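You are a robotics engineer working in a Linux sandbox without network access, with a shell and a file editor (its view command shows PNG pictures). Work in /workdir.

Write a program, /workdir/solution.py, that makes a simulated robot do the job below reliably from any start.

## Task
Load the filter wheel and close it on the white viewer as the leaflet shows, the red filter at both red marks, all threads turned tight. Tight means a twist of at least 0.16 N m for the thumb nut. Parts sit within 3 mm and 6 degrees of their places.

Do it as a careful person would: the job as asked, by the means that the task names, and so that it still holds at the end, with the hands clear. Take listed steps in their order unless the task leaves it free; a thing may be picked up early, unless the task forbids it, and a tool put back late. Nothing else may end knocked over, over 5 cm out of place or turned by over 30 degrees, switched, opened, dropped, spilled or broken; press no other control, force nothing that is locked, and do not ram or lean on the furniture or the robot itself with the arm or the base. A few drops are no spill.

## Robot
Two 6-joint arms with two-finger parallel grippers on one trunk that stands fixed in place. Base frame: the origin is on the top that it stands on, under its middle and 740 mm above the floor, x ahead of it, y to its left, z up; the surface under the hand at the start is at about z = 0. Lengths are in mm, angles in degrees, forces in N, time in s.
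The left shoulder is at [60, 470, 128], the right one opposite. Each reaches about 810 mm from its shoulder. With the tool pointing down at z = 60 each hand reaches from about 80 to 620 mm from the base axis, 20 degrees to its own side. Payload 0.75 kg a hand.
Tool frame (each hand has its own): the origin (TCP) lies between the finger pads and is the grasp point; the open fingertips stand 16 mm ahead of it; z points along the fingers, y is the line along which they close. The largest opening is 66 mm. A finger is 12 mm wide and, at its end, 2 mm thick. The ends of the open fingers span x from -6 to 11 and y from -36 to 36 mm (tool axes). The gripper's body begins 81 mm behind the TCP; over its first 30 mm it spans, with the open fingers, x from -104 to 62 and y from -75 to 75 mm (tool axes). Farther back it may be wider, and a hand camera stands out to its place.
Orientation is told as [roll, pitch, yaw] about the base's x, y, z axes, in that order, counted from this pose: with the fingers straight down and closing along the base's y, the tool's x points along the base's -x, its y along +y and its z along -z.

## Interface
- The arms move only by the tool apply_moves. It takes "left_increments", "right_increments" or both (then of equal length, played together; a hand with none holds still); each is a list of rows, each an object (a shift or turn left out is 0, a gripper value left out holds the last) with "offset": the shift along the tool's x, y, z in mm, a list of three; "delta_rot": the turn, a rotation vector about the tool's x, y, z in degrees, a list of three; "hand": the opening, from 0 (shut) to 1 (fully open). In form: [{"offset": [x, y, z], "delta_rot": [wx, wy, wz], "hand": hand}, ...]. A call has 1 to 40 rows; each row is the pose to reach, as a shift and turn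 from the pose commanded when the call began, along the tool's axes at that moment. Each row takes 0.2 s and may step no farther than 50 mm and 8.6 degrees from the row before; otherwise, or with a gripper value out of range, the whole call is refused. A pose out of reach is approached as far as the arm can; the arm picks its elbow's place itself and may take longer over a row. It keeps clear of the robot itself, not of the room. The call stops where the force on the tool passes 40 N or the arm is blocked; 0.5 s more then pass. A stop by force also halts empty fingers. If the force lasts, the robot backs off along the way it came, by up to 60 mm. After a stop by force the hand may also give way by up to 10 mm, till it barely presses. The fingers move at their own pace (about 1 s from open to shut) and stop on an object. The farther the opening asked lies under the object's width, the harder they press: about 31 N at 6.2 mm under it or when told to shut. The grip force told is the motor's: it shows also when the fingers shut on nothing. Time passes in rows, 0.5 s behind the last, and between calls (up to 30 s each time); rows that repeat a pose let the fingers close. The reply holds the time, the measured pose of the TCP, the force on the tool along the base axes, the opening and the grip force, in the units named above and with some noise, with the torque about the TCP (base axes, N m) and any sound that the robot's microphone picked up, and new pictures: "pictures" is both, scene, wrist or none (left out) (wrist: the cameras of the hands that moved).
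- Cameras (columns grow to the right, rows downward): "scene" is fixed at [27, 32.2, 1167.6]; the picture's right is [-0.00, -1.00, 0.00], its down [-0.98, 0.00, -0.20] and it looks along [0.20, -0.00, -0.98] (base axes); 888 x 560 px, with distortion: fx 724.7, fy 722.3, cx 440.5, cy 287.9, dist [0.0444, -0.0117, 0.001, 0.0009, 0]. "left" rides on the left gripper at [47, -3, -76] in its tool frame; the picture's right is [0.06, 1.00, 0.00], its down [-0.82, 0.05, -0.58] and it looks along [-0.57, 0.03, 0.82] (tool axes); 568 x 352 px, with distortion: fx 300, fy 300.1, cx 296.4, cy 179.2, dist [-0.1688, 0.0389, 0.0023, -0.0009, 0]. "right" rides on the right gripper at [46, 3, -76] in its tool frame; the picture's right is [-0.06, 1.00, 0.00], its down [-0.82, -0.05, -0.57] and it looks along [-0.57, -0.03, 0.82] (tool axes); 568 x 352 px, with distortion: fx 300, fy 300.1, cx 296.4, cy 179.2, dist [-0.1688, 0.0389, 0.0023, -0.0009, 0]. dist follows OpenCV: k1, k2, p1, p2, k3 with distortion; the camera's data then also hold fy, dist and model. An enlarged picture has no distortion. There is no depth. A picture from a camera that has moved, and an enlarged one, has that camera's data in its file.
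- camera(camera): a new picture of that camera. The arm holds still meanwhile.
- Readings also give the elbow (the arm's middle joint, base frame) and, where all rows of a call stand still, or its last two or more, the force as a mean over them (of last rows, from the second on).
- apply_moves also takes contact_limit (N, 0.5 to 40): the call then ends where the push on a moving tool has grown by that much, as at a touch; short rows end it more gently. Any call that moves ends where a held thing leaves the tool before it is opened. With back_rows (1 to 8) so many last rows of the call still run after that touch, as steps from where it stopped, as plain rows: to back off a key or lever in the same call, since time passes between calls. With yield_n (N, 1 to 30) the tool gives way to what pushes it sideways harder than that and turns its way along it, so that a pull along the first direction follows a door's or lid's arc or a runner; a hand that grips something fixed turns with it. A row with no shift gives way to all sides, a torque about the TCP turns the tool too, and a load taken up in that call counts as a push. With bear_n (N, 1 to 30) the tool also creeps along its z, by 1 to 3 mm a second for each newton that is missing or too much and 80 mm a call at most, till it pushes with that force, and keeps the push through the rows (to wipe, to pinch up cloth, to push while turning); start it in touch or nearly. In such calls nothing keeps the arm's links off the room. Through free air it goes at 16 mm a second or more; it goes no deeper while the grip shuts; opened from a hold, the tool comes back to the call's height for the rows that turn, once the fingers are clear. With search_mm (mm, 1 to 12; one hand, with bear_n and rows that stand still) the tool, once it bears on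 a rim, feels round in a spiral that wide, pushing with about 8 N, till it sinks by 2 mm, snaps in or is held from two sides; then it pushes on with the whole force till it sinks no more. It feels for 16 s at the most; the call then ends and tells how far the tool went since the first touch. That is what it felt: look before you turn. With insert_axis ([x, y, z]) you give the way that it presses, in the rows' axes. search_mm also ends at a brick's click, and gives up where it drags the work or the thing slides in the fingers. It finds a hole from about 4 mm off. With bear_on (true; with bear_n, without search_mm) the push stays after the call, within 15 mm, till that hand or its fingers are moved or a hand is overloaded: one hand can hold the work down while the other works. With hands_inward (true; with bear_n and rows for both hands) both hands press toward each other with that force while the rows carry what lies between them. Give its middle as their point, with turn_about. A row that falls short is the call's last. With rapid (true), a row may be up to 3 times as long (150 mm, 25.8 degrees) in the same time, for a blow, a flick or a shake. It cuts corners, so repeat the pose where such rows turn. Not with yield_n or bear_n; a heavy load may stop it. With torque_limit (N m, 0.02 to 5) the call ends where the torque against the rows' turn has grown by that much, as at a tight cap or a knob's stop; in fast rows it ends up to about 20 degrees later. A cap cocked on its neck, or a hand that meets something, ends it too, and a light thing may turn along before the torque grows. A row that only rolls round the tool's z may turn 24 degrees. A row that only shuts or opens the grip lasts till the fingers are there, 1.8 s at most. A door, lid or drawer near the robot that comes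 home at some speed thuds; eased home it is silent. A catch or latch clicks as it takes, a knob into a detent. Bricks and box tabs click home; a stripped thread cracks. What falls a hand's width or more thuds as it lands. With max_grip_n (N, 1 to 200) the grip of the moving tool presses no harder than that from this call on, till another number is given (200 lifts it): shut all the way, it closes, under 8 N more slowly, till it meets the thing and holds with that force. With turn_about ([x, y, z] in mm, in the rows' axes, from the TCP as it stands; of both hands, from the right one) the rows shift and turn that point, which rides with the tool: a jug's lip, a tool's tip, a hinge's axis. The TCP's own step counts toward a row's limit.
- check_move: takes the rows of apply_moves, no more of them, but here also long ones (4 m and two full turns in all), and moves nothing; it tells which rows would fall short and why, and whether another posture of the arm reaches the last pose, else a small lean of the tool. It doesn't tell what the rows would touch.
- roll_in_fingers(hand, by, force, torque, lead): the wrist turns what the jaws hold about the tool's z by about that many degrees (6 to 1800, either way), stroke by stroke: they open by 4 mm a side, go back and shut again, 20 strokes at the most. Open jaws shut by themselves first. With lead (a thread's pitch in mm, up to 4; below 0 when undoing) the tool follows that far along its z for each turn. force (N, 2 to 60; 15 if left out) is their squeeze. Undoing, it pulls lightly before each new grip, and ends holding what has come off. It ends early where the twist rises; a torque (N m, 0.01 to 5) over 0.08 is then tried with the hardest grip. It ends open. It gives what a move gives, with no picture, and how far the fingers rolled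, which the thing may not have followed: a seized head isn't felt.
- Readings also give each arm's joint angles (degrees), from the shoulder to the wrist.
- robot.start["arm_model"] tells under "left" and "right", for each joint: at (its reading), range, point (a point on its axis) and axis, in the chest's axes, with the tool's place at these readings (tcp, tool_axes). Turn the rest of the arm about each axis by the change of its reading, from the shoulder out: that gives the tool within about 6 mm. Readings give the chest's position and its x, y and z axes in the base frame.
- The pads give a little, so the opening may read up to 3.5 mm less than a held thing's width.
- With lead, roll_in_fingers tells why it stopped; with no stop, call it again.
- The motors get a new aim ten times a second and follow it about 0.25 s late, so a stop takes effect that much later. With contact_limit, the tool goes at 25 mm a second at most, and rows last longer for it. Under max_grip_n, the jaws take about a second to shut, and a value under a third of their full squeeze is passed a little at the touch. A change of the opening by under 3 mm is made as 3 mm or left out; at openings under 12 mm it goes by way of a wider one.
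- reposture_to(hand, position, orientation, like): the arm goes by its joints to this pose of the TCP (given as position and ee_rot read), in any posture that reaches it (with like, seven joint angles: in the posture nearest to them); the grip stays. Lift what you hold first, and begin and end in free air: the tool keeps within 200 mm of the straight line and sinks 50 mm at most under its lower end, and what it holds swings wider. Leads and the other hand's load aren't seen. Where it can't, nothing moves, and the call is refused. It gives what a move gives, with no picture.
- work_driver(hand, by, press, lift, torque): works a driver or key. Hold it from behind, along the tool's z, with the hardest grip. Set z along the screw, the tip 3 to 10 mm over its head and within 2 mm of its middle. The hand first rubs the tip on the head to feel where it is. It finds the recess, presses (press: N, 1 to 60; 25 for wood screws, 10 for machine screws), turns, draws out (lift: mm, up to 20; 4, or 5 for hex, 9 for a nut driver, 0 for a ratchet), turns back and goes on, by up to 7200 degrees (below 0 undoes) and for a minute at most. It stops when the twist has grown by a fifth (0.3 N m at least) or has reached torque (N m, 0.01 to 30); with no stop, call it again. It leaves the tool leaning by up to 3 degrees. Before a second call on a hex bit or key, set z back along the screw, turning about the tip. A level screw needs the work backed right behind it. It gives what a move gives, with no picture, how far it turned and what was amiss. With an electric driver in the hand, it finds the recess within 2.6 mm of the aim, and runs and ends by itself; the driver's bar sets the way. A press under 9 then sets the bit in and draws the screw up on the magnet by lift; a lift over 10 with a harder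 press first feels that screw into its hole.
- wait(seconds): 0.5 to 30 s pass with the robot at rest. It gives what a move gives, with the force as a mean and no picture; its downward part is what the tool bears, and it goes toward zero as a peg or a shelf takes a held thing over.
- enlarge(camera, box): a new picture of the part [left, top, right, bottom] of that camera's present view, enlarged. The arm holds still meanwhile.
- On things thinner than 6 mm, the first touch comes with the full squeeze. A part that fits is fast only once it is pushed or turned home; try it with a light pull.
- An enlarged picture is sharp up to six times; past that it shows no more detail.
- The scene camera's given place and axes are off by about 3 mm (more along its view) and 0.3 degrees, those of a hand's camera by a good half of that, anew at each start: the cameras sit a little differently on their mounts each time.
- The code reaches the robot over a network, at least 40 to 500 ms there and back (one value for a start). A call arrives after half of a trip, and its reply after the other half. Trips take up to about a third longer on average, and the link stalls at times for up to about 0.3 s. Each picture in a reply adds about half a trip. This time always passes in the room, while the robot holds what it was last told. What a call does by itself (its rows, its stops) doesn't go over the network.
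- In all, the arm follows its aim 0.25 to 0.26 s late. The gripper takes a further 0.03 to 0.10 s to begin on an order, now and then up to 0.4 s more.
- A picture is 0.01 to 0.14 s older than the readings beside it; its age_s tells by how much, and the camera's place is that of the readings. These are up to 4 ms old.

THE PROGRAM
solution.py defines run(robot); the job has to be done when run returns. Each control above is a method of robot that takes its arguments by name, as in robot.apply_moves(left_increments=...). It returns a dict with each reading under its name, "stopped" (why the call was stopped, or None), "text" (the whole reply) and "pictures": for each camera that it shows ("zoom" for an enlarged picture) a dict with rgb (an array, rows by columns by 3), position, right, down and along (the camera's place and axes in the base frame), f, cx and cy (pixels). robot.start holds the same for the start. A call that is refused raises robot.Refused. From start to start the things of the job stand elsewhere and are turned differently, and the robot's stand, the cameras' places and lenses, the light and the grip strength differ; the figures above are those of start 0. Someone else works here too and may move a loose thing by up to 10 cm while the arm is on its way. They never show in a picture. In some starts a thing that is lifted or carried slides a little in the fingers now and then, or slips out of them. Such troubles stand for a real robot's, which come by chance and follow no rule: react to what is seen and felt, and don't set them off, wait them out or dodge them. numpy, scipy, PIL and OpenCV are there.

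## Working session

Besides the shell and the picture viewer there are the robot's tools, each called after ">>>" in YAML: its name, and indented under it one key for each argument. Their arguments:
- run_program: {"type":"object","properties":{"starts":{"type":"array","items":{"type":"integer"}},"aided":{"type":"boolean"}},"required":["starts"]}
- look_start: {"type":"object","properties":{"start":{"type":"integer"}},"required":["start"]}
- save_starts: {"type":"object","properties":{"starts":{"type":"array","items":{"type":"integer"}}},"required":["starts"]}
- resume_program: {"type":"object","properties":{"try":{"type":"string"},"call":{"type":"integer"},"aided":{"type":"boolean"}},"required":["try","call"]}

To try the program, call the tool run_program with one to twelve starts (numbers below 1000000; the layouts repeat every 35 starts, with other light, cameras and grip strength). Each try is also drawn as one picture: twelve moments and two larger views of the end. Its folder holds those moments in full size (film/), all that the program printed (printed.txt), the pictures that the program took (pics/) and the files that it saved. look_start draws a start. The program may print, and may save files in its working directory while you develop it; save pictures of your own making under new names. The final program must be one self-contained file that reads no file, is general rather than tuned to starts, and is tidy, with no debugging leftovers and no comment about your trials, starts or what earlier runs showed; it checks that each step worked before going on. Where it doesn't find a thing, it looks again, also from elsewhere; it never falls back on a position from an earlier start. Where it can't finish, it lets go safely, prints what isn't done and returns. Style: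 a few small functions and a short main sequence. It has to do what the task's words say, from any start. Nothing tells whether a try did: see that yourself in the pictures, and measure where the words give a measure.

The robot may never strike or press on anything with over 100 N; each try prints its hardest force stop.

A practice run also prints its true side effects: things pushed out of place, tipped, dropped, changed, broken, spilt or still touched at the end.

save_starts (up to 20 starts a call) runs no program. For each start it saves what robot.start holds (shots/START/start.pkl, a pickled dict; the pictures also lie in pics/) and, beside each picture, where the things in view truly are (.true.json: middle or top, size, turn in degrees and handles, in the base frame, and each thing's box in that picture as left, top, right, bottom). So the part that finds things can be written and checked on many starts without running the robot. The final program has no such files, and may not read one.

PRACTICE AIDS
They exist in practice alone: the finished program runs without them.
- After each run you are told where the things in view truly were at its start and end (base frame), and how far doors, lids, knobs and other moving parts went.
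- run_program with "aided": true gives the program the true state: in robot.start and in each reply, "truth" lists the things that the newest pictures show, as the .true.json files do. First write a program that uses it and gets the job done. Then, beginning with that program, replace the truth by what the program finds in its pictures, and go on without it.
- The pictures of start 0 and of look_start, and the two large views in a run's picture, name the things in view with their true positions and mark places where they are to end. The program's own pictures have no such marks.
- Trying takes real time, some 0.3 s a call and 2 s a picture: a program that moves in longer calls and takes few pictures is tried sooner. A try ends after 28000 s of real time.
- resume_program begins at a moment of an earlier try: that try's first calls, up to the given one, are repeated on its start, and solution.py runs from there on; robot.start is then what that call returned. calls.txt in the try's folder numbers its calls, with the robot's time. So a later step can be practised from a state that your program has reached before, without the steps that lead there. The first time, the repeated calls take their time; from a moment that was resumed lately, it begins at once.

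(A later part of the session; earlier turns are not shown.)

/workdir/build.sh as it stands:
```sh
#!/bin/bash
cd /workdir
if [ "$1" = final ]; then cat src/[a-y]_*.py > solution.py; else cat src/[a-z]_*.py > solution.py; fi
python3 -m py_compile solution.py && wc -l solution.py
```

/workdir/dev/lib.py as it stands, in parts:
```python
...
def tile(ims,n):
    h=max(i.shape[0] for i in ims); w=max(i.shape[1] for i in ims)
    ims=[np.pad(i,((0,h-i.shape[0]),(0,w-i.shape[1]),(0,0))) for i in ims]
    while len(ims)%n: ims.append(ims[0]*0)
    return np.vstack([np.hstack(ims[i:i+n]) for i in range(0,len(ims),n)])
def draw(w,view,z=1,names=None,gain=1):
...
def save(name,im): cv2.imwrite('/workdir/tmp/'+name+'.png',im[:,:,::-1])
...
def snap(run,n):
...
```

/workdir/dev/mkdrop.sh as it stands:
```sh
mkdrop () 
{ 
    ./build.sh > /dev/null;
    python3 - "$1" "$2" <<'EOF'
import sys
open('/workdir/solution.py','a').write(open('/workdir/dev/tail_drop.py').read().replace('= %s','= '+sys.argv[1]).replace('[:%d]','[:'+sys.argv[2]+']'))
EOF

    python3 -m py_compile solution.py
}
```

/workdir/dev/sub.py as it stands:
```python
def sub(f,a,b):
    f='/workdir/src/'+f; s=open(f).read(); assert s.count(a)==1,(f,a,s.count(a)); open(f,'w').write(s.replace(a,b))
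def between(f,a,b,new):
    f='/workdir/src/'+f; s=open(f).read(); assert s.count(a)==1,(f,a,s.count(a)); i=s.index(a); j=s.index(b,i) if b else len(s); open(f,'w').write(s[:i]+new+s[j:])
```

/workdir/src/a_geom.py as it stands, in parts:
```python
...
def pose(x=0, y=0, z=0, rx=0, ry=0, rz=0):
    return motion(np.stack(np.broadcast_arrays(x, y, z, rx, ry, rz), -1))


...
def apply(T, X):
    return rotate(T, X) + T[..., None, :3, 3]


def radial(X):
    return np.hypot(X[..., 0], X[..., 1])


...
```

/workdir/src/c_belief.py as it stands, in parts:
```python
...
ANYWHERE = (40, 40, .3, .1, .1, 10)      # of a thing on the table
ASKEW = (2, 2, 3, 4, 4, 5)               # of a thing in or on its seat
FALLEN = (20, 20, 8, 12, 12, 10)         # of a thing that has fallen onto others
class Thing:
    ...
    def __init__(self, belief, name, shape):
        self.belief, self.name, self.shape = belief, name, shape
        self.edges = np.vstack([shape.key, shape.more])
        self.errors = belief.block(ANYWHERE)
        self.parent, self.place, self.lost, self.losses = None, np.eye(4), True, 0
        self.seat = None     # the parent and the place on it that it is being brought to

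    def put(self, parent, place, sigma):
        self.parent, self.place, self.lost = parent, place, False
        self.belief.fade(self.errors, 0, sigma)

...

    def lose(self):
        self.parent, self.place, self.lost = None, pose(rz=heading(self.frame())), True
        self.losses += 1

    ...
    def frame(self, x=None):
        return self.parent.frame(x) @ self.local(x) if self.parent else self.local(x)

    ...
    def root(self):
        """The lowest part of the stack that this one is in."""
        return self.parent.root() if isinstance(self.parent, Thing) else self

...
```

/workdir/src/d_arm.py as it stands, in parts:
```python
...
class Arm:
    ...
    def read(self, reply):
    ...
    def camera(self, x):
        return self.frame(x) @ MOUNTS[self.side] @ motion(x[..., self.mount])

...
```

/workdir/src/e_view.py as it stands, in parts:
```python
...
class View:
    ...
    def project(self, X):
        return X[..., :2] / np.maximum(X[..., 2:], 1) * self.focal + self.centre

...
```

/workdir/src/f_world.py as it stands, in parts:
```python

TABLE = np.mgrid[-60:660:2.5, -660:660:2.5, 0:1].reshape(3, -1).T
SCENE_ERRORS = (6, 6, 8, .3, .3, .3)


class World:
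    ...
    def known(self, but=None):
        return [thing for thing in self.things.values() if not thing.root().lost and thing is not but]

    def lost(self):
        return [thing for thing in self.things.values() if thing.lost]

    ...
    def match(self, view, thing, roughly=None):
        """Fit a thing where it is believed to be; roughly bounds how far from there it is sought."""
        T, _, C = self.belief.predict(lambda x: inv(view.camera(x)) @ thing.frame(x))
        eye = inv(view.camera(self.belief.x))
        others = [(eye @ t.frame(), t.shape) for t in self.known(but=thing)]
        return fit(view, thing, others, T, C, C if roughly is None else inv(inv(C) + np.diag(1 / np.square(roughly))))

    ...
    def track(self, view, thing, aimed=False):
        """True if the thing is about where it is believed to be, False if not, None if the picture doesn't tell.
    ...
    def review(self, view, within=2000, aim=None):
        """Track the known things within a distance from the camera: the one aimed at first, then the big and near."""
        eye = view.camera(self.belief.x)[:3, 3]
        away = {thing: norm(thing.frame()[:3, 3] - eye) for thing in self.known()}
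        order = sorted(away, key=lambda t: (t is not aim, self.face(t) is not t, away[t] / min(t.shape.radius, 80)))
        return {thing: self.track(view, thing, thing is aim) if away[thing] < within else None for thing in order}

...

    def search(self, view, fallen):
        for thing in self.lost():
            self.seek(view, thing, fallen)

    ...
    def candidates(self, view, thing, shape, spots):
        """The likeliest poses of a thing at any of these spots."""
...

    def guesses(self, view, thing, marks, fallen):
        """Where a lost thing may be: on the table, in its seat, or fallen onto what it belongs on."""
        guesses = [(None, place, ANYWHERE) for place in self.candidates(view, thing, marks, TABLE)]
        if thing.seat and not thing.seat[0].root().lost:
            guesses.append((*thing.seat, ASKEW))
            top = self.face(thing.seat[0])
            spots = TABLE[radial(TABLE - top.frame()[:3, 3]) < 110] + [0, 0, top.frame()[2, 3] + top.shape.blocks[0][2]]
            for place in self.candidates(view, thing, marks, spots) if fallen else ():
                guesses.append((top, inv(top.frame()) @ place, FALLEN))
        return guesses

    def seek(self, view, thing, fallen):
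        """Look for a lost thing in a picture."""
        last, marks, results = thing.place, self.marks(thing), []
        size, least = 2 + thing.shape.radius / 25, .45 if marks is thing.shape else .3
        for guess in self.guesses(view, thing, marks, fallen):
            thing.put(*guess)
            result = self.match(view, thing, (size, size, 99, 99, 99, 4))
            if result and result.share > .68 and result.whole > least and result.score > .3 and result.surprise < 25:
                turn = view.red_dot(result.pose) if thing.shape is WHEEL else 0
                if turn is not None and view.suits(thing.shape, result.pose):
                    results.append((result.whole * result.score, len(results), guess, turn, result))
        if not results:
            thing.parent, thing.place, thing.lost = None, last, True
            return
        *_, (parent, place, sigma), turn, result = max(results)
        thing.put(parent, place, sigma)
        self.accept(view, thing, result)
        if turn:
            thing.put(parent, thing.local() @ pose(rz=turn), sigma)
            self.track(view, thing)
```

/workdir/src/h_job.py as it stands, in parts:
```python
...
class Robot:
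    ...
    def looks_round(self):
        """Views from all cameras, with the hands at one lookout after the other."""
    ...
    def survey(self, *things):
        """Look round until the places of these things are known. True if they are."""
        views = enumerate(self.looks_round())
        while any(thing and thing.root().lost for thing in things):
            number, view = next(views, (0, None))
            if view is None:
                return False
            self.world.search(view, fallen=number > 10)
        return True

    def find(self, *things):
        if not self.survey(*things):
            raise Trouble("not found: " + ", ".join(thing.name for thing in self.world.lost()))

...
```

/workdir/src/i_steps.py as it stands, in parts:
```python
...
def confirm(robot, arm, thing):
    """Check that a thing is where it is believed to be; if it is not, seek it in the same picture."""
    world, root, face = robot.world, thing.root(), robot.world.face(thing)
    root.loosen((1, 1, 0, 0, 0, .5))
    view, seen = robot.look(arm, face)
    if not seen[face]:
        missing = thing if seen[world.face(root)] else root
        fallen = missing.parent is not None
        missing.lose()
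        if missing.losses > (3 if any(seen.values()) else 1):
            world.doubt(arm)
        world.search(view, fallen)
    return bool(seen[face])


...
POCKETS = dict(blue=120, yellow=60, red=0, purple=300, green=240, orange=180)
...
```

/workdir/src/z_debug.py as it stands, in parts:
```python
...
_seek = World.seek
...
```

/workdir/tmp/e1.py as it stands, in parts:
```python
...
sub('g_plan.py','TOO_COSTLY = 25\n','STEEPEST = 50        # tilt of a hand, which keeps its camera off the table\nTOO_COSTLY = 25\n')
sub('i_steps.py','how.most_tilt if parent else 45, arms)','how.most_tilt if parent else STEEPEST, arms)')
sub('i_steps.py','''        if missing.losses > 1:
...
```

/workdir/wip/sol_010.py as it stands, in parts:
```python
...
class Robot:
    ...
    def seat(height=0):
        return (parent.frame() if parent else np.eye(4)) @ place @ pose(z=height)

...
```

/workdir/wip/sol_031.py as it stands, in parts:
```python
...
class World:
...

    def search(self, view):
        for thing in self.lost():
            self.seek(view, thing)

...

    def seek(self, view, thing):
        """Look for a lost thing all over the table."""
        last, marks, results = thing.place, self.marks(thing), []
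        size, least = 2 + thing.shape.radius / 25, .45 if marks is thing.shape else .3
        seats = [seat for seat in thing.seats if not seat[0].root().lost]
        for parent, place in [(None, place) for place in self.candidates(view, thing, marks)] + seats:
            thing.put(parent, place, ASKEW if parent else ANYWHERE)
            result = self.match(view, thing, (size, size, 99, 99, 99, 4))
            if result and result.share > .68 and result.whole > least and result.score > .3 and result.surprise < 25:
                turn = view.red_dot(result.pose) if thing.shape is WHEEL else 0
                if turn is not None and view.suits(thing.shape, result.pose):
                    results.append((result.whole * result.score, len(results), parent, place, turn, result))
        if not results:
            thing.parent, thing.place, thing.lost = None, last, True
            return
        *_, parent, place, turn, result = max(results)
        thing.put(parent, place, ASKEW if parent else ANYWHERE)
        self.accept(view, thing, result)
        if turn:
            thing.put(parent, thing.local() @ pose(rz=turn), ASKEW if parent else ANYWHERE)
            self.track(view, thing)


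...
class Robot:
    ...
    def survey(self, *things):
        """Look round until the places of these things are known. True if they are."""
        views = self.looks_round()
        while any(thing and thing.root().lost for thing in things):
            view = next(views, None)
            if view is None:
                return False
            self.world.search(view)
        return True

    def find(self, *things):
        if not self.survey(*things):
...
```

```bash
cd /workdir && cat > dev/crop.py <<'EOF'
exec(open('/workdir/dev/lib.py').read())
# usage: crop.py cols name run:n ...
ims=[]
for a in sys.argv[2:]:
    run,n,name=a.split(':'); w,v=snap(run,int(n)); t=w.things[name]; w.track(v,t,True)
    T=inv(v.camera(w.belief.x))@t.frame(); c=v.project(apply(T,np.array([[0,0,7.]])))[0]; r=int(t.shape.radius*1.35*v.focal[0]/T[2,3])
    im=cv2.getRectSubPix(v.rgb.astype(np.float32),(2*r,2*r),(float(c[0]),float(c[1])))
    ims.append((255*(cv2.resize(im,(260,260),interpolation=cv2.INTER_CUBIC).clip(0,255)/255)**.8).astype(np.uint8))
save('a',tile(ims,int(sys.argv[1])))
EOF
python3 dev/crop.py 4 032_start103:25:blue 032_start103:26:blue 032_start103:27:blue 032_start103:28:blue 032_start103:30:blue 032_start103:31:blue 032_start103:32:blue 032_start103:33:blue
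```

```text
(no output)
```

View /workdir/tmp/a.png

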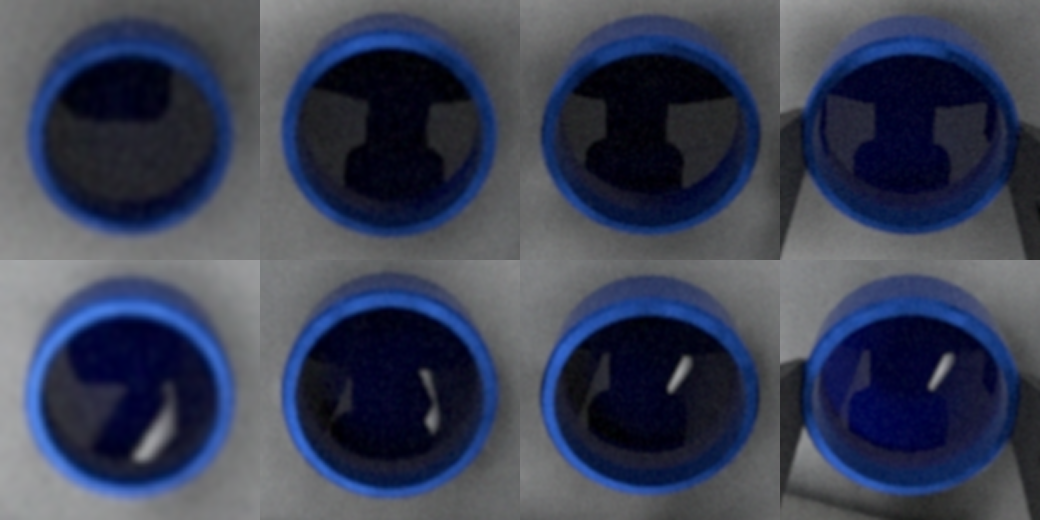

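```bash
cd /workdir && for a in "103 yellow" "104 blue" "108 yellow"; do set -- $a; echo "== $a"; awk -v p="LANDED $2" '$0~p{f=1} f{print} f&&/> pick_up/{exit}' runs/032_start$1/log.txt | grep -vE " mv |settle|TEXT" | sed -E 's/ +/ /g' | awk -v c=${2:0:3} '/TRUTH/{match($0, c "[a-z ]* \\[[^]]*\\] y[-0-9.]* t[0-9]*"); print $1,"T",substr($0,RSTART,RLENGTH); next} {print}' | uniq -f1 | cut -c1-150; done
```

```text
== 103 yellow
205 c126 LANDED yellow [30.4 60.9 59.2] tilt 0
205 c126 > recover yellow
207 T yellow fi [400.0, 49.0, 59.0] y9.0 t0
213 c129 v47 whe 0.95/0/w0.71/b0 | lea 1.00/0/w1.00/b0 | cov 0.99/0/w0.99/b0 | gre 1.00/0/w1.00/b0 | nut 1.00/0/w0.81/b0 | pur 0.96/0/w0.96/b0 | red 0
213 T yellow fi [400.0, 49.0, 59.0] y9.0 t0
213 c130 v48 whe 0.99/3/w0.43/b0 | cov 0.99/1/w0.98/b0 | gre 1.00/1/w0.98/b0 | pur 1.00/1/w1.00/b0 | red 1.00/1/w1.02/b0 | ora 1.00/0/w1.00/b0 | vie 0
213 T yellow fi [400.0, 49.0, 59.0] y9.0 t0
213 c131 v49 whe 0.94/0/w0.70/b0 | lea 1.00/0/w0.38/b0 | cov 0.99/0/w0.66/b0 | blu 1.00/1/w0.65/b0 | gre 0.98/0/w0.98/b0 | nut 1.00/0/w0.81/b0 | pur 1
213 c131 v49 found yellow [398.9 39.6 43.2] 58 on wheel tilt 5
213 c131 > seated yellow wheel
213 c131 misfit yellow [ 8.1 -0.3] [ 8. 0.9 -2.1 -0.8 5.1 -0. ]
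213 c131 < seated False
213 c131 > sight left yellow
220 T yellow fi [400.0, 49.0, 59.0] y9.0 t0
227 c134 v50 yel 0.92/12/w0.76/b3 | whe 0.95/16/w0.40/b2 [ 1. -2.4 -0.7 -0.3 -0.1 -0.1] | whe 0.95/1/w0.40/b9 [ 1. -2.5 -0.7 -0.2 -0.1 -0.2] | blu 0.8
227 c134 < sight True
227 c134 > approach left yellow
229 T yellow fi [400.0, 49.0, 59.0] y9.0 t0
229 c136 v51 yel 0.98/6/w0.97/b3 | whe 0.79/1/w0.20/b1 [ 0.1 -0.2 0.3 -0.1 -0.1 -0.1] | whe 0.79/0/w0.21/b10 [ 0.1 -0.2 0.3 -0. -0. -0.2] | lea 1.00/0
231 T yellow fi [400.0, 49.0, 59.0] y9.0 t0
232 c139 v52 yel 0.98/1/w0.96/b4 | whe 0.84/1/w0.20/b1 [ 0.1 -0.1 0. -0. -0.1 -0.1] | lea 1.00/0/w0.19/b1 [-0.2 -0. -0.2 0.1 0. -0. ] | blu 1.00/1/w0.
232 c139 < approach True
232 c139 > pick_up left yellow
== 104 blue
98 c58 LANDED blue [-46.7 59.3 59.1] tilt 0
98 c58 > recover blue
101 T blue filt [299.0, 10.0, 59.0] y176.0 t0
108 c61 v24 whe 0.93/4/w0.70/b0 | lea 1.00/0/w1.00/b0 | cov 0.97/1/w0.96/b0 | yel 1.00/0/w1.00/b0 | nut 1.00/0/w0.82/b0 | gre 0.94/0/w0.94/b0 | pur 1.
108 T blue filt [299.0, 10.0, 59.0] y176.0 t0
108 c62 v25 whe 0.96/1/w0.26/b0 | cov 0.98/1/w0.97/b0 | gre 1.00/0/w1.00/b0 | pur 1.00/0/w1.00/b0 | red 1.00/0/w1.00/b0 | ora 1.00/0/w1.00/b0 | vie 0.
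108 T blue filt [299.0, 10.0, 59.0] y176.0 t0
108 c63 v26 whe 0.88/0/w0.68/b0 | lea 1.00/0/w0.32/b0 | cov 1.00/0/w0.20/b0 | yel 1.00/0/w1.00/b0 | nut 1.00/0/w0.80/b0 | gre 0.98/0/w0.98/b0 | pur 1.
108 c63 v26 found blue [316.8 -2.5 38.7] 132 on wheel tilt 3
108 c63 > seated blue wheel
108 c63 misfit blue [ 6.2 -5.7] [ 2. 5.9 -6.6 -2. 1.6 -0. ]
108 c63 < seated False
108 c63 > waystation blue
108 c63 > sight right blue
126 T blue filt [299.0, 10.0, 59.0] y176.0 t0
133 c66 v27 blu 0.97/4/w0.99/b29 | whe 0.06/2/w0.03/b5 [ 1.5 -1.5 -2.7 0.2 0.4 0.4] | whe 0.88/37/w0.26/b10 [ 4.1 -15.6 -7.9 -2.1 -0.2 -5.2] | vie 0.7
133 c66 < sight True
133 c66 > approach right blue
136 T blue filt [299.0, 10.0, 59.0] y176.0 t0
136 c68 v28 blu 0.96/29/w0.94/b5 | blu 0.79/20/w0.64/b13 | whe 0.73/29/w0.23/b2 [ 1.7 -2.6 0.3 -0.3 0. -0.5] | whe 0.72/2/w0.22/b13 [ 1.7 -2.7 0.4 -0.
138 T blue filt [299.0, 10.0, 59.0] y176.0 t0
139 c71 v29 blu 0.99/1/w0.99/b4 | whe 0.68/3/w0.14/b2 [ 0.1 -0.2 -0.1 0. 0.3 -0.4] | whe 0.69/1/w0.14/b15 [ 0.1 -0.3 -0.1 0. 0.3 -0.5] | vie 0.91/1/w0
139 c71 < approach True
139 c71 > pick_up right blue
== 108 yellow
219 c170 LANDED yellow [37.1 49.1 59.4] tilt 0
219 c170 > recover yellow
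221 T yellow fi [240.0, 62.0, 59.0] y172.0 t0
227 c173 v73 whe 0.94/0/w0.76/b0 | lea 1.00/0/w1.00/b0 | cov 0.88/0/w0.88/b0 | gre 0.89/0/w0.89/b0 | pur 0.96/0/w0.96/b0 | nut 1.00/0/w0.82/b0 | red 0
227 T yellow fi [240.0, 62.0, 59.0] y172.0 t0
227 c174 v74 whe 0.94/2/w0.56/b0 | cov 0.92/0/w0.91/b0 | blu 0.98/0/w0.65/b0 | gre 0.97/0/w0.97/b0 | pur 0.98/0/w0.98/b0 | red 1.00/0/w1.00/b0 | ora 1
227 c174 v74 found yellow [249.6 54.8 41.9] 161 on wheel tilt 2
227 c174 > seated yellow wheel
227 c174 misfit yellow [ 7.8 -3.2] [-3.1 -7.1 -3.8 1.3 -0.8 0. ]
227 c174 < seated False
227 c174 > sight left yellow
232 T yellow fi [240.0, 62.0, 59.0] y172.0 t0
238 c177 v75 yel 0.99/16/w0.99/b4 | yel 0.99/8/w1.00/b8 | whe 0.88/11/w0.44/b1 [-2. 0.3 -1. -0.2 0.2 0.1] | blu 1.00/0/w0.38/b1 | vie 0.96/8/w0.36/b1 
238 c177 < sight True
238 c177 > approach left yellow
243 T yellow fi [240.0, 62.0, 59.0] y172.0 t0
243 c179 v76 yel 0.95/1/w0.96/b4 | whe 0.84/2/w0.39/b1 [ 0.4 0.1 0.5 -0.1 -0.1 0.3] | blu 1.00/0/w0.64/b1 | vie 0.94/3/w0.32/b1 [ 0.3 0. 0.4 -0.1 0. 0
244 T yellow fi [240.0, 62.0, 59.0] y172.0 t0
245 c182 v77 yel 0.92/0/w0.92/b3 | whe 0.80/0/w0.35/b1 [ 0. 0.1 0.1 -0.1 -0. -0. ] | blu 1.00/0/w0.44/b1 | vie 0.96/2/w0.28/b1 [ 0.1 -0.1 0.4 -0.1 0. 
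246 T yellow fi [240.0, 62.0, 59.0] y172.0 t0
247 c184 < approach True
247 c184 > pick_up left yellow
```

```bash
cd /workdir && cat > dev/t10.py <<'EOF'
exec(open('/workdir/dev/lib.py').read())
ims=[]
for a in sys.argv[1:]:
    run,n,name=a.split(':'); w,v=snap(run,int(n)); T=w.things; t=T[name]
    t.seat=(T['wheel'],pose(z=3,rz=POCKETS[name])@pose(52)); w.review(v); before=w.belief.x.copy(),w.belief.P.copy()
    for g in w.guesses(v,t,t.shape,True):
        t.put(*g); r=w.match(v,t,(2.8,2.8,99,99,99,4))
        if r and r.share>.5: print(a,g[0] and g[0].name,g[2][0],(v.camera(w.belief.x)@r.pose)[:3,3].round(1),f"share {r.share:.2f} whole {r.whole:.2f} score {r.score:.2f} surprise {r.surprise:.0f}")
    t.lose(); w.seek(v,t,False); print('->',t.frame()[:3,3])
    c=v.project(apply(inv(v.camera(w.belief.x))@T['wheel'].frame(),np.zeros((1,3))))[0].astype(int)
    ims.append(draw(w,v,2,names=[name],gain=1.3)[max(0,2*c[1]-200):2*c[1]+200,max(0,2*c[0]-200):2*c[0]+200])
save('a',tile(ims,3))
EOF
python3 dev/t10.py 032_start104:26:blue 032_start103:49:yellow 032_start108:74:yellow
```

```text
032_start104:26:blue wheel 2 [316.8  -2.5  38.7] share 0.97 whole 0.65 score 0.67 surprise 15
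032_start104:26:blue wheel 20 [305.8   5.3  50.6] share 1.00 whole 0.94 score 0.70 surprise 0
-> [316.8   -2.51  38.71]
032_start103:49:yellow wheel 2 [398.8  39.7  43.2] share 0.95 whole 0.73 score 0.67 surprise 19
032_start103:49:yellow wheel 20 [395.2  45.1  50.1] share 0.95 whole 0.83 score 0.70 surprise 0
-> [398.87  39.59  43.17]
032_start108:74:yellow wheel 2 [249.6  54.9  41.8] share 0.97 whole 0.47 score 0.72 surprise 17
032_start108:74:yellow wheel 20 [247.4  60.   49.7] share 1.00 whole 0.48 score 0.70 surprise 0
-> [249.55  54.82  41.86]
```

View /workdir/tmp/a.png

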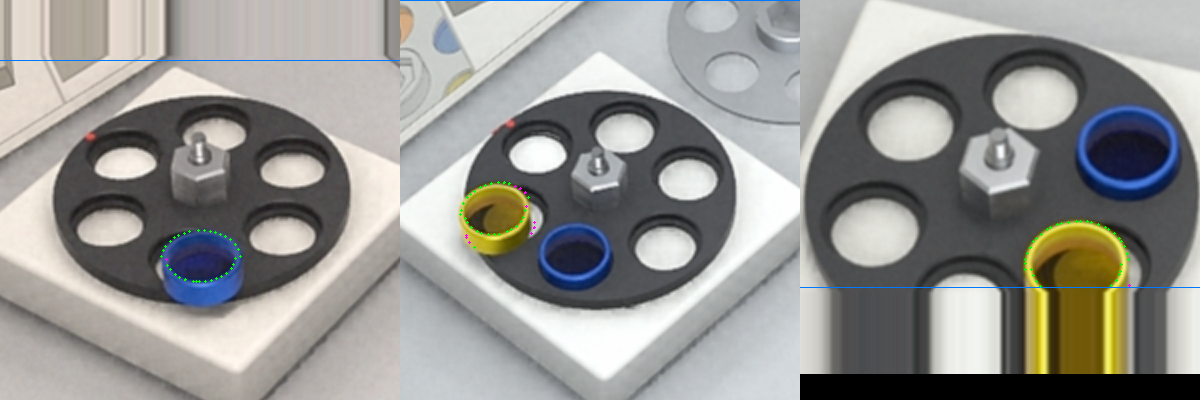

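```bash
cd /workdir && cat > /tmp/e2.py <<'EOF'
exec(open('/workdir/dev/sub.py').read())
sub('f_world.py',"""    def search(self, view, fallen):
        for thing in self.lost():
            self.seek(view, thing, fallen)""","""    def search(self, view):
        for thing in self.lost():
            self.seek(view, thing)""")
between('f_world.py',"    def guesses(self","        last, marks, results",'''    def guesses(self, view, thing, marks):
        """Where a lost thing may be: on the table or, if it fell, in its seat or on top of a broad thing."""
        guesses = [(None, place, ANYWHERE) for place in self.candidates(view, thing, marks, TABLE)]
        for below in self.known() if thing.fell else ():
            if below is thing.seat[0]:
                guesses.append((*thing.seat, ASKEW))
            if below.shape.period:
                half, radius, top = below.shape.blocks[0]
                spots = apply(below.frame(), TOP[radial((abs(TOP) - half).clip(0)) <= radius] + [0, 0, top])
                places = self.candidates(view, thing, marks, spots)
                guesses += [(below, inv(below.frame()) @ place, FALLEN) for place in places]
        return guesses

    def seek(self, view, thing):
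        """Look for a lost thing in a picture."""
''')
sub('f_world.py',"self.guesses(view, thing, marks, fallen)","self.guesses(view, thing, marks)")
sub('f_world.py',"""TABLE = np.mgrid[-60:660:2.5, -660:660:2.5, 0:1].reshape(3, -1).T
""","""TABLE = np.mgrid[-60:660:2.5, -660:660:2.5, 0:1].reshape(3, -1).T
TOP = np.mgrid[-90:91:2.5, -90:91:2.5, 0:1].reshape(3, -1).T
""")
sub('c_belief.py',"""        self.parent, self.place, self.lost, self.losses = None, np.eye(4), True, 0
""","""        self.parent, self.place = None, np.eye(4)
        self.lost, self.fell, self.losses = True, False, 0
""")
sub('c_belief.py',"""    def lose(self):
""","""    def lose(self):
        self.fell = self.fell or self.parent is not None
""")
sub('i_steps.py',"""        fallen = missing.parent is not None
""","")
sub('i_steps.py',"world.search(view, fallen)","world.search(view)")
between('h_job.py',"        views = enumerate(self.looks_round())","    def find(",'''        views = self.looks_round()
        while any(thing and thing.root().lost for thing in things):
            view = next(views, None)
            if view is None:
                return False
            self.world.search(view)
        return True

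''')
sub('z_debug.py',"""def seek(self, view, thing, fallen):
    _seek(self, view, thing, fallen)""","""def seek(self, view, thing):
    _seek(self, view, thing)""")
EOF
python3 /tmp/e2.py && grep -n "\.lose()\|\.seat\b" src/*.py
```

```text
src/c_belief.py:56:        self.seat = None     # the parent and the place on it that it is being brought to
src/f_world.py:117:            if below is thing.seat[0]:
src/f_world.py:118:                guesses.append((*thing.seat, ASKEW))
src/i_steps.py:12:        missing.lose()
src/i_steps.py:247:                thing.lose()
src/i_steps.py:368:    thing.seat = parent, place
```

```bash
cd /workdir && cat > /tmp/e3.py <<'EOF'
exec(open('/workdir/dev/sub.py').read())
sub('c_belief.py',"self.fell = self.fell or self.parent is not None","self.fell = self.fell or self.frame()[2, 3] > 2")
EOF
python3 /tmp/e3.py; source dev/mkdrop.sh; mkdrop "['wheel','cover','nut','red','green','orange']" 20; cat > dev/drops.sh <<'EOF'
for d in runs/$1*; do echo "== $d"; awk '/> install/{f=1} f' $d/log.txt | grep -E "LANDED|found|RESULT FAIL|DOUBT|TROUBLE|STOPPED.*(force|left the|blocked)|(lower|approach|sight|release|line_up|screw_on) False|Traceback" | sed -E 's/ +/ /g; s/^([0-9]+) c[0-9]+/\1/' | cut -c1-75 | uniq -f1 | head -${2:-30} | paste -sd'|'; done
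EOF
```

```text
(no output)
```

>>> run_program:
  starts: [103,105,107,108,111,112]
  aided: true

```text
start 103: the program ran to its end; ended at 843 s after 569 calls; force stops 0; side effects: none; picture: runs/033_start103/film.png
truly, at the start (base frame, mm): filter viewer middle [373.0, -9.0, 44.0], turned 89.0 degrees; filter wheel middle [271.0, 224.0, 15.0], turned -86.0 degrees; red filter middle [273.0, -466.0, 8.0], turned -19.0 degrees; yellow filter middle [136.0, 342.0, 8.0], turned 43.0 degrees; blue filter middle [474.0, 273.0, 8.0], turned -166.0 degrees; orange filter middle [539.0, -436.0, 8.0], turned -38.0 degrees; green filter middle [155.0, -169.0, 8.0], turned -8.0 degrees; purple filter middle [234.0, -330.0, 8.0], turned -125.0 degrees; wheel cover middle [404.0, -212.0, 8.0], turned 176.0 degrees; thumb nut middle [466.0, 145.0, 9.0], turned -15.0 degrees; leaflet middle [614.0, -50.0, 133.0], turned -90.0 degrees
truly, at the end (base frame, mm): filter viewer middle [372.0, -11.0, 44.0], turned 89.0 degrees; filter wheel middle [373.0, -11.0, 57.0], turned 89.0 degrees; red filter middle [424.0, -12.0, 53.0], turned -109.0 degrees; yellow filter middle [400.0, 34.0, 53.0], turned 7.0 degrees; blue filter middle [348.0, 35.0, 53.0], turned 146.0 degrees; orange filter middle [321.0, -9.0, 53.0], turned 28.0 degrees; green filter middle [346.0, -55.0, 53.0], turned -122.0 degrees; purple filter middle [398.0, -56.0, 53.0], turned -95.0 degrees; wheel cover middle [373.0, -11.0, 68.0], turned -92.0 degrees; thumb nut middle [372.0, -11.0, 86.0], turned -78.0 degrees

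start 105: the program ran to its end; ended at 920 s after 623 calls; force stops 0; side effects: none; picture: runs/033_start105/film.png
truly, at the start (base frame, mm): filter viewer middle [326.0, 8.0, 44.0], turned -80.0 degrees; filter wheel middle [310.0, 292.0, 15.0], turned -167.0 degrees; red filter middle [190.0, -374.0, 8.0], turned 99.0 degrees; yellow filter middle [199.0, 488.0, 8.0], turned 144.0 degrees; blue filter middle [492.0, 466.0, 8.0], turned 153.0 degrees; orange filter middle [283.0, -437.0, 8.0], turned 3.0 degrees; green filter middle [241.0, -189.0, 8.0], turned -147.0 degrees; purple filter middle [69.0, -227.0, 8.0], turned 26.0 degrees; wheel cover middle [400.0, -238.0, 8.0], turned -68.0 degrees; thumb nut middle [472.0, 99.0, 9.0], turned 164.0 degrees; leaflet middle [614.0, 50.0, 133.0], turned -90.0 degrees
truly, at the end (base frame, mm): filter viewer middle [326.0, 9.0, 44.0], turned -80.0 degrees; filter wheel middle [326.0, 9.0, 57.0], turned -79.0 degrees; red filter middle [173.0, 15.0, 20.0], turned 94.0 degrees; yellow filter middle [308.0, -41.0, 53.0], turned -133.0 degrees; blue filter middle [359.0, -30.0, 53.0], turned 92.0 degrees; orange filter middle [376.0, 18.0, 53.0], turned -37.0 degrees; green filter middle [343.0, 57.0, 53.0], turned 124.0 degrees; purple filter middle [292.0, 48.0, 53.0], turned -55.0 degrees; wheel cover middle [326.0, 9.0, 68.0], turned 40.0 degrees; thumb nut middle [326.0, 9.0, 86.0], turned 93.0 degrees; aperture ring middle [270.0, -880.0, 9.0], turned -90.0 degrees; large lens cell middle [390.0, -860.0, 10.0], turned -90.0 degrees

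start 107: the program ran to its end; ended at 507 s after 314 calls; force stops 0; side effects: none; picture: runs/033_start107/film.png
truly, at the start (base frame, mm): filter viewer middle [332.0, 2.0, 44.0], turned -82.0 degrees; filter wheel middle [302.0, 215.0, 15.0], turned 164.0 degrees; red filter middle [428.0, -476.0, 8.0], turned -153.0 degrees; blue filter middle [258.0, 376.0, 8.0], turned 83.0 degrees; orange filter middle [590.0, -326.0, 8.0], turned 143.0 degrees; green filter middle [189.0, -126.0, 8.0], turned 79.0 degrees; purple filter middle [158.0, -220.0, 8.0], turned -132.0 degrees; wheel cover middle [398.0, -256.0, 8.0], turned 160.0 degrees; thumb nut middle [444.0, 239.0, 9.0], turned -173.0 degrees; leaflet middle [614.0, 0.0, 133.0], turned -90.0 degrees
truly, at the end (base frame, mm): filter viewer middle [332.0, 2.0, 44.0], turned -82.0 degrees; filter wheel middle [288.0, 6.0, 56.0], turned -84.0 degrees; red filter middle [428.0, -476.0, 8.0], turned -153.0 degrees; yellow filter middle [163.0, 342.0, 8.0], turned -151.0 degrees; orange filter middle [590.0, -326.0, 8.0], turned 143.0 degrees; green filter middle [189.0, -126.0, 8.0], turned 79.0 degrees; purple filter middle [158.0, -220.0, 8.0], turned -132.0 degrees; wheel cover middle [398.0, -256.0, 8.0], turned 160.0 degrees; thumb nut middle [444.0, 239.0, 9.0], turned -173.0 degrees; leaflet middle [614.0, 0.0, 133.0], turned -90.0 degrees
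truly, parts that move: light switch rocker turns from -7 (shut) to 7 (open) degrees: 7 at the start, 7 to 7 on the way, 7 at the end
Stopped, as not found: viewer. Not done: the wheel on the viewer, the blue filter in its pocket, the yellow filter in its pocket, the red filter in its pocket, the purple filter in its pocket, the green filter in its pocket, the orange filter in its pocket, the red filter at the viewer's red mark, the cover on the wheel, the covered wheel at the red mark, the thumb nut tight

start 108: the program ran to its end; ended at 540 s after 403 calls; force stops 4, the hardest at 62 N; side effects: none; picture: runs/033_start108/film.png
truly, at the start (base frame, mm): filter viewer middle [287.0, 33.0, 44.0], turned -171.0 degrees; filter wheel middle [360.0, 278.0, 15.0], turned 74.0 degrees; red filter middle [168.0, -357.0, 8.0], turned 127.0 degrees; yellow filter middle [249.0, 418.0, 8.0], turned -95.0 degrees; blue filter middle [365.0, 427.0, 8.0], turned 155.0 degrees; orange filter middle [364.0, -366.0, 8.0], turned -129.0 degrees; green filter middle [152.0, -119.0, 8.0], turned -77.0 degrees; purple filter middle [66.0, -216.0, 8.0], turned 27.0 degrees; wheel cover middle [363.0, -188.0, 8.0], turned 72.0 degrees; thumb nut middle [428.0, 79.0, 9.0], turned 77.0 degrees; leaflet middle [604.0, 42.0, 133.0], turned -88.0 degrees
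truly, at the end (base frame, mm): filter viewer middle [287.0, 33.0, 44.0], turned -171.0 degrees; filter wheel middle [287.0, 33.0, 57.0], turned 179.0 degrees; red filter middle [269.0, 33.0, 72.0], turned -77.0 degrees; yellow filter middle [242.0, 60.0, 53.0], turned -155.0 degrees; blue filter middle [242.0, 7.0, 53.0], turned 66.0 degrees; orange filter middle [287.0, -19.0, 53.0], turned -97.0 degrees; green filter middle [332.0, 6.0, 53.0], turned -49.0 degrees; purple filter middle [332.0, 58.0, 53.0], turned -73.0 degrees; wheel cover middle [363.0, -188.0, 8.0], turned 72.0 degrees; thumb nut middle [428.0, 79.0, 9.0], turned 77.0 degrees; large lens cell middle [390.0, -860.0, 10.0], turned -90.0 degrees; aperture ring middle [270.0, -880.0, 9.0], turned -90.0 degrees
Stopped, as the wheel could not be turned to the red mark. Not done: the red filter at the viewer's red mark, the cover on the wheel, the covered wheel at the red mark, the thumb nut tight

start 111: the program ran to its end; ended at 770 s after 519 calls; force stops 0; side effects: none; picture: runs/033_start111/film.png
truly, at the start (base frame, mm): filter viewer middle [345.0, -47.0, 44.0], turned -78.0 degrees; filter wheel middle [297.0, 240.0, 15.0], turned -169.0 degrees; red filter middle [172.0, -337.0, 8.0], turned 153.0 degrees; yellow filter middle [398.0, 463.0, 8.0], turned 127.0 degrees; blue filter middle [484.0, 368.0, 8.0], turned 15.0 degrees; orange filter middle [264.0, -352.0, 8.0], turned 99.0 degrees; green filter middle [140.0, -125.0, 8.0], turned -111.0 degrees; purple filter middle [191.0, -231.0, 8.0], turned -103.0 degrees; wheel cover middle [435.0, -279.0, 8.0], turned 18.0 degrees; thumb nut middle [235.0, 106.0, 9.0], turned 84.0 degrees; leaflet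 middle [589.0, 90.0, 133.0], turned -92.0 degrees
truly, at the end (base frame, mm): filter viewer middle [345.0, -47.0, 44.0], turned -78.0 degrees; filter wheel middle [345.0, -46.0, 57.0], turned -78.0 degrees; red filter middle [295.0, -58.0, 53.0], turned -39.0 degrees; yellow filter middle [329.0, -95.0, 53.0], turned 58.0 degrees; blue filter middle [380.0, -85.0, 53.0], turned -24.0 degrees; orange filter middle [396.0, -35.0, 53.0], turned -179.0 degrees; green filter middle [361.0, 3.0, 53.0], turned 39.0 degrees; purple filter middle [310.0, -8.0, 53.0], turned -83.0 degrees; wheel cover middle [345.0, -46.0, 68.0], turned 43.0 degrees; thumb nut middle [345.0, -47.0, 86.0], turned -57.0 degrees

start 112: the program ran to its end; ended at 1026 s after 524 calls; force stops 0; side effects: none; picture: runs/033_start112/film.png
truly, at the start (base frame, mm): filter viewer middle [367.0, 44.0, 44.0], turned -89.0 degrees; filter wheel middle [335.0, 231.0, 15.0], turned -90.0 degrees; red filter middle [189.0, -381.0, 8.0], turned 44.0 degrees; yellow filter middle [225.0, 392.0, 8.0], turned -159.0 degrees; blue filter middle [334.0, 408.0, 8.0], turned 124.0 degrees; orange filter middle [266.0, -388.0, 8.0], turned 46.0 degrees; green filter middle [186.0, 8.0, 8.0], turned -7.0 degrees; purple filter middle [173.0, -272.0, 8.0], turned -138.0 degrees; wheel cover middle [362.0, -202.0, 8.0], turned -115.0 degrees; thumb nut middle [468.0, 188.0, 9.0], turned -60.0 degrees; leaflet middle [610.0, 59.0, 133.0], turned -90.0 degrees
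truly, at the end (base frame, mm): filter viewer middle [367.0, 44.0, 44.0], turned -89.0 degrees; filter wheel middle [366.0, 44.0, 57.0], turned -98.0 degrees; red filter middle [315.0, 51.0, 53.0], turned 62.0 degrees; yellow filter middle [335.0, 3.0, 53.0], turned 163.0 degrees; blue filter middle [386.0, -4.0, 53.0], turned 77.0 degrees; orange filter middle [367.0, 20.0, 71.0], turned -168.0 degrees; green filter middle [398.0, 85.0, 53.0], turned -4.0 degrees; purple filter middle [347.0, 92.0, 53.0], turned 130.0 degrees; wheel cover middle [362.0, -202.0, 8.0], turned -115.0 degrees; thumb nut middle [468.0, 188.0, 9.0], turned -60.0 degrees
Stopped, as not found: viewer. Not done: the red filter at the viewer's red mark, the cover on the wheel, the covered wheel at the red mark, the thumb nut tight
```

```bash
cd /workdir && bash dev/drops.sh 033 34
```

```text
== runs/033_start103
62 LANDED wheel [-51.5 1.6 56.2] tilt 1|71 v10 found wheel [311.7 -12.1 39.8] -1 on viewer tilt 1|130 v27 found blue [453.1 307.7 -0. ] -2|133 < approach False|206 LANDED red [ 31.6 -44. 56.3] tilt 163|215 v50 found red [396.3 -55.9 51.2] 40 on wheel tilt 9|308 LANDED green [-33.3 -60.4 59.3] tilt 0|316 v73 found green [328.4 -73.8 51.6] -116 on wheel tilt 2|373 LANDED orange [-50.2 3.7 56.3] tilt 31|382 v87 found orange [307.5 -5.8 54.6] 10 on wheel tilt 28|454 LANDED cover [-16.1 -57.1 67.4] tilt 14|462 v108 found cover [346. -70.5 55.3] 64 on wheel tilt 14|599 LANDED nut [-35.9 -15.5 72.4] tilt 0|599 TROUBLE test drop|608 v139 found nut [325.7 -27. 64.9] -126 on cover tilt 1|654 TROUBLE the fingers do not get round the nut|805 < screw_on False
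== runs/033_start105
61 LANDED wheel [ -4.3 -83.3 55.2] tilt 2|69 v17 found wheel [302.9 85. 38.3] -161 on viewer tilt 2|96 STOPPED stopped in row 3 (left hand): the held thing left the tool; the |96 TROUBLE a move was stopped: stopped in row 3 (left hand): the held thing|123 v43 found wheel [304.3 91.7 40.2] -161 on viewer tilt 2|304 LANDED red [146.8 -32.7 21. ] tilt 90|384 TROUBLE not found: red|384 RESULT FAILED red not found: red|436 LANDED green [-22.6 -47. 58.7] tilt 138|445 v145 found green [334.1 65.2 50.7] 16 on wheel tilt 30|506 LANDED orange [-29.6 24.1 64.8] tilt 19|515 v160 found orange [358.7 -16.3 52.1] 55 on wheel tilt 12|594 LANDED cover [23.2 59.8 67. ] tilt 18|603 v185 found cover [306.6 -47.3 60.7] 73 on wheel tilt 18|693 LANDED nut [ 16. -33.3 76.8] tilt 30|693 TROUBLE test drop|702 v209 found nut [301.7 36. 66.3] -28 on cover tilt 29|732 < lower False
== runs/033_start107
84 LANDED wheel [ 26.5 -19.3 89.8] tilt 29|93 v27 found wheel [318.9 9.4 73. ] -170 on viewer tilt 30|115 < approach False|122 v39 found viewer [335.4 4.6 0. ] -173|151 < approach False|157 v51 found viewer [336. -2. 0.] -173|186 < approach False|326 v140 found viewer [334.3 2.1 0. ] -171|350 DOUBT left|352 < approach False|503 TROUBLE not found: viewer|503 RESULT FAILED wheel not found: viewer
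== runs/033_start108
63 LANDED wheel [-4.4 90.8 55.2] tilt 2|71 v17 found wheel [214.5 16.8 38.5] 96 on viewer tilt 1|208 LANDED red [ 3.3 22.8 72.5] tilt 62|289 TROUBLE not found: red|289 RESULT FAILED red not found: red|350 LANDED green [-70.5 -50.1 55. ] tilt 19|358 v116 found green [350.8 -30.2 51.5] -57 on wheel tilt 21|418 LANDED orange [-59.4 19.3 60. ] tilt 0|426 v133 found orange [283.2 -33.5 49.7] 32 on wheel tilt 2|484 < approach False|501 TROUBLE the fingers closed to 36 mm, which is not the wheel's width|510 STOPPED stopped in row 2 (left hand): the force on the tool passed its |510 TROUBLE a move was stopped: stopped in row 2 (left hand): the force on |517 STOPPED stopped in row 2 (left hand): the force on the tool passed its |517 TROUBLE a move was stopped: stopped in row 2 (left hand): the force on |526 STOPPED stopped in row 2 (left hand): the force on the tool passed its |526 TROUBLE a move was stopped: stopped in row 2 (left hand): the force on |533 STOPPED stopped in row 2 (left hand): the force on the tool passed its |533 TROUBLE a move was stopped: stopped in row 2 (left hand): the force on |534 TROUBLE the wheel could not be turned to the red mark
== runs/033_start111
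67 LANDED wheel [ 5.3 -80.1 55.2] tilt 2|76 v18 found wheel [320.2 34.7 40.2] -168 on viewer tilt 1|166 < lower False|238 LANDED red [185.3 23.7 8.4] tilt 180|246 v66 found red [ 168.4 -104.1 0. ] 7|336 LANDED green [-25.7 -58.7 59.2] tilt 180|346 v91 found green [356.8 23.1 51.2] -97 on wheel tilt 2|408 LANDED orange [-52.7 7.5 56.3] tilt 152|416 v105 found orange [396.2 -36.8 51.6] -14 on wheel tilt 4|500 LANDED cover [20.9 62.4 67.4] tilt 13|508 v128 found cover [ 337.2 -103.7 56.8] 20 on wheel tilt 13|593 LANDED nut [40.9 5.4 76.5] tilt 30|593 TROUBLE test drop|601 v151 found nut [309.7 -53.9 65. ] -41 on cover tilt 27
== runs/033_start112
94 LANDED wheel [ 20.2 -31.3 87.3] tilt 26|130 v44 found wheel [341.7 65.6 72.1] -175 on viewer tilt 27|218 < approach False|222 v62 found blue [283.2 451. 0. ] -16|329 LANDED red [137.4 53.7 8.5] tilt 180|338 v85 found red [226.9 -16.9 0. ] 172|471 LANDED green [ -16.5 -162.5 8.2] tilt 180|503 v128 found green [374.6 206.1 -0. ] 82|598 LANDED orange [-2.6 23.4 71.5] tilt 90|609 v149 found orange [376.7 11.1 52.6] 122 on wheel tilt 31|631 < sight False|640 v156 found orange [376.7 10.9 52.3] 120 on wheel tilt 31|662 < sight False|671 v162 found orange [376.1 11.2 52.8] 122 on wheel tilt 30|690 DOUBT right|690 < sight False|776 v199 found orange [376.4 11.8 52.4] 122 on wheel tilt 24|788 DOUBT right|788 < sight False|797 v205 found orange [378.7 12.7 53.7] 117 on wheel tilt 32|817 DOUBT right|817 < sight False|827 v209 found orange [377.6 10.8 52.6] 105 on wheel tilt 23|842 < sight False|930 TROUBLE not found: viewer|930 RESULT FAILED orange not found: viewer|1021 TROUBLE not found: viewer
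```

```bash
cd /workdir && grep -c LANDED runs/033*/log.txt | paste -sd' '; grep -h "RESULT FAILED" runs/033*/log.txt | wc -l; for r in 033_start103; do echo "== $r"; awk '/> install nut/{f=1} f' runs/$r/log.txt | awk '$1>625' | grep -vE " mv |TEXT|TRUTH|> (let_go|clasp|sight|approach)" | sed -E 's/ +/ /g; s/^([0-9]+) c[0-9]+/\1/; s/\| (whe|red|yel|blu|pur|gre|ora|lea|vie) [^|]*//g' | grep -vE "^[0-9]+ roll 2.5" | cut -c1-120 | head -70; done
```

```text
runs/033_start103/log.txt:6 runs/033_start105/log.txt:6 runs/033_start107/log.txt:1 runs/033_start108/log.txt:4 runs/033_start111/log.txt:6 runs/033_start112/log.txt:4
4
== 033_start103
626 v143 nut 0.78/0/w0.40/b5 [-0.2 -0.1 -0. -0.1 0.6 -0. ] | nut 0.85/0/w0.44/b9 [-0.5 -0.5 -1.1 -1.3 0. -0. ] | cov 0.9
628 > carry nut viewer
632 v144 cov 0.86/1/w0.42/b3 [ 0.1 0.6 0.4 -0.1 0.1 -0.1] | nut 0.65/0/w0.33/b1 [-0.1 0.1 -0. 0.3 0. -0. ] | nut 0.68/0/
632 < sight True
633 > line_up nut viewer
633 v145 nut 0.54/0/w0.27/b1 [-0.1 0. -0. -0.1 0.2 0. ] | nut 0.84/2/w0.44/b7 [-1.5 -0.5 -3.2 -1.9 -0.3 -0. ] | cov 0.86
635 v146 nut 0.87/0/w0.45/b1 [-0.1 0. -0.1 -0.1 0.1 -0. ] | cov 0.82/1/w0.36/b1 [-0. -0.1 0.2 -0.2 -0.1 -0.1] 
637 < [-0.1 0.4 2.5 -0.5 -0. -0.1] over 11.3
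637 > lower nut viewer
638 v147 nut 0.86/0/w0.45/b1 [-0.1 0.2 -0. -0.1 0.1 -0. ] | cov 0.86/1/w0.37/b2 [ 0.1 0.2 -0. -0.2 -0.1 -0.1] 
638 misfit nut [ 0.8 -0.2] [-0.6 0.5 -0.6 -1. 0.1 0.2]
638 < lower True
643 roll 232.6 got 232.1 Mz 0.08 w 29.1 16.1 nutz 85.3
650 roll -299.6 got -299.2 Mz -0.02 w 60.1 0.1 nutz 84.5
650 v148 cov 0.87/0/w0.46/b3 [-0.2 0.2 0.2 -0.1 0.1 -0. ] | nut 0.66/1/w0.52/b1 | nut 0.77/1/w0.61/b11 
654 settle 5 [-3.1 1.1 7.8 -0.3 -0.9 -0.1]
654 TROUBLE the fingers do not get round the nut
654 > recover nut
655 > screw_on nut viewer
662 v149 nut 0.87/0/w0.68/b3 | cov 0.90/2/w0.59/b1 [-0. -0.1 0.5 0.3 0.1 -0. ] 
662 < sight True
665 v150 nut 0.90/0/w0.75/b3 | cov 0.84/1/w0.44/b1 [ 0. -0.2 0.1 0.2 -0. -0.1] 
668 settle 3 [ 0.4 -0.8 1.7 -0.1 0.1 -0. ]
669 v151 nut 0.94/0/w0.75/b3 | cov 0.89/1/w0.41/b1 [-0. -0. 0. 0.2 -0.2 -0.1] 
669 settle 0 [-0.8 0.4 -0. -0.1 0.1 -0.2]
669 < approach True
671 width 28.8 q [55.9 56. 31.9 1.6 90. 7.9]
676 roll 142.1 got 141.6 Mz 0.06 w 28.4 14.1 nutz 84.2
682 roll -299.5 got -299.1 Mz -0.04 w 60.4 0.1 nutz 83.7
682 v152 cov 0.87/0/w0.46/b3 [-0.1 -0. 0.1 -0.1 0. 0.1] | nut 0.66/0/w0.53/b1 | nut 0.79/0/w0.64/b11 
685 settle 3 [ 0.9 -1.3 -0.6 0.1 0.2 0. ]
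687 width 28.3 q [ 55.9 55.7 32.6 1.6 89.5 -149.6]
693 roll 299.6 got 299.1 Mz 0.04 w 28.3 15.2 nutz 83.7
699 roll -299.9 got -299.8 Mz -0.01 w 60.3 0.0 nutz 82.7
699 v153 cov 0.84/0/w0.44/b2 [ 0.1 0. 0.1 -0.1 0.1 -0.1] | nut 0.64/0/w0.51/b1 | nut 0.74/1/w0.59/b11 
701 settle 2 [-0.6 0.7 0.2 -0.5 -0.1 0.1]
703 width 28.5 q [ 56.2 55.5 33.1 1.2 89.8 -149.8]
711 roll 299.8 got 299.1 Mz 0.08 w 28.5 15.0 nutz 82.7
717 roll -300.0 got -300.0 Mz 0.0 w 60.5 0.1 nutz 81.6
717 v154 cov 0.87/7/w0.47/b2 [-1.3 1.7 0.1 -0.1 0.1 -0.3] | nut 0.71/0/w0.57/b1 | nut 0.80/1/w0.64/b11 
720 settle 3 [-0. 0.5 1.1 -0. -0.2 -0. ]
722 width 28.5 q [ 56. 55.7 34.1 1.7 89.3 -150.2]
728 roll 300.2 got 299.9 Mz 0.04 w 28.5 14.9 nutz 81.7
735 roll -299.8 got -299.5 Mz -0.01 w 60.5 0.0 nutz 80.7
735 v155 cov 0.87/3/w0.45/b2 [-0.8 1.2 -0.2 -0.1 0.1 -0.1] | nut 0.65/0/w0.52/b1 | nut 0.82/1/w0.64/b12 
738 settle 3 [ 0.1 0.4 2. 0. -0.1 0.2]
740 width 28.4 q [ 55.9 54.4 36. 1.6 87.2 -149.4]
746 roll 299.4 got 299.3 Mz 0.06 w 28.4 15.1 nutz 80.3
753 roll -300.0 got -299.8 Mz -0.02 w 60.4 0.1 nutz 79.2
753 v156 cov 0.84/1/w0.47/b4 [-0.6 -0.2 0. -0.1 0.1 0.1] | nut 0.74/0/w0.59/b1 | nut 0.81/0/w0.65/b11 
754 settle 1 [ 0.4 -0. -1. 0.4 0.3 -0.2]
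756 width 28.4 q [ 55.9 54.9 35.8 1.6 87.4 -149.8]
762 roll 299.8 got 299.5 Mz 0.09 w 28.4 13.9 nutz 79.3
768 roll -299.8 got -299.5 Mz -0.02 w 60.4 0.2 nutz 78.3
768 v157 cov 0.86/1/w0.45/b2 [-1. 0.3 0.1 -0. 0.1 -0.1] | nut 0.70/0/w0.55/b1 | nut 0.72/0/w0.57/b12 
773 settle 5 [ 1.2 0.2 -2. 0.3 0.6 -0. ]
775 width 28.4 q [ 55.8 54.4 35.6 1.7 87.2 -150. ]
784 STOPPED stopped in row 26 (right hand): the torque grew by the amount asked; the commanded pose is now the measured 
784 roll 300.0 got 292.7 Mz -0.15 w 28.4 15.1 nutz 78.5
784 > tighten right nut
790 roll -291.5 got -291.4 Mz 0.01 w 60.4 0.1 nutz 77.4
790 v158 cov 0.86/0/w0.47/b2 [-0.3 -0. 0.2 -0.1 0.1 -0. ] | nut 0.73/0/w0.58/b1 | nut 0.73/0/w0.58/b11 
794 settle 5 [-0.5 -0.1 -1.3 0. 0. 0. ]
797 width 28.8 q [ 56. 55. 35.2 1.2 87.5 -149.8]
805 v159 cov 0.38/8/w0.26/b1 [ 1.9 -0.1 0.2 -0.1 -0.3 -0. ] | cov 0.35/3/w0.24/b9 [ 3.5 -3.7 0.7 0.1 0.1 1.7] | nut 0.06
805 < screw_on False
805 > screw_on nut viewer
812 v160 nut 0.85/0/w0.67/b3 | cov 0.90/1/w0.58/b1 [-0.1 0.2 0.4 0.2 0.1 -0.1] 
812 < sight True
815 v161 nut 0.90/0/w0.74/b3 | cov 0.83/0/w0.45/b1 [-0. -0.1 -0.1 0.2 -0. -0. ] 
```

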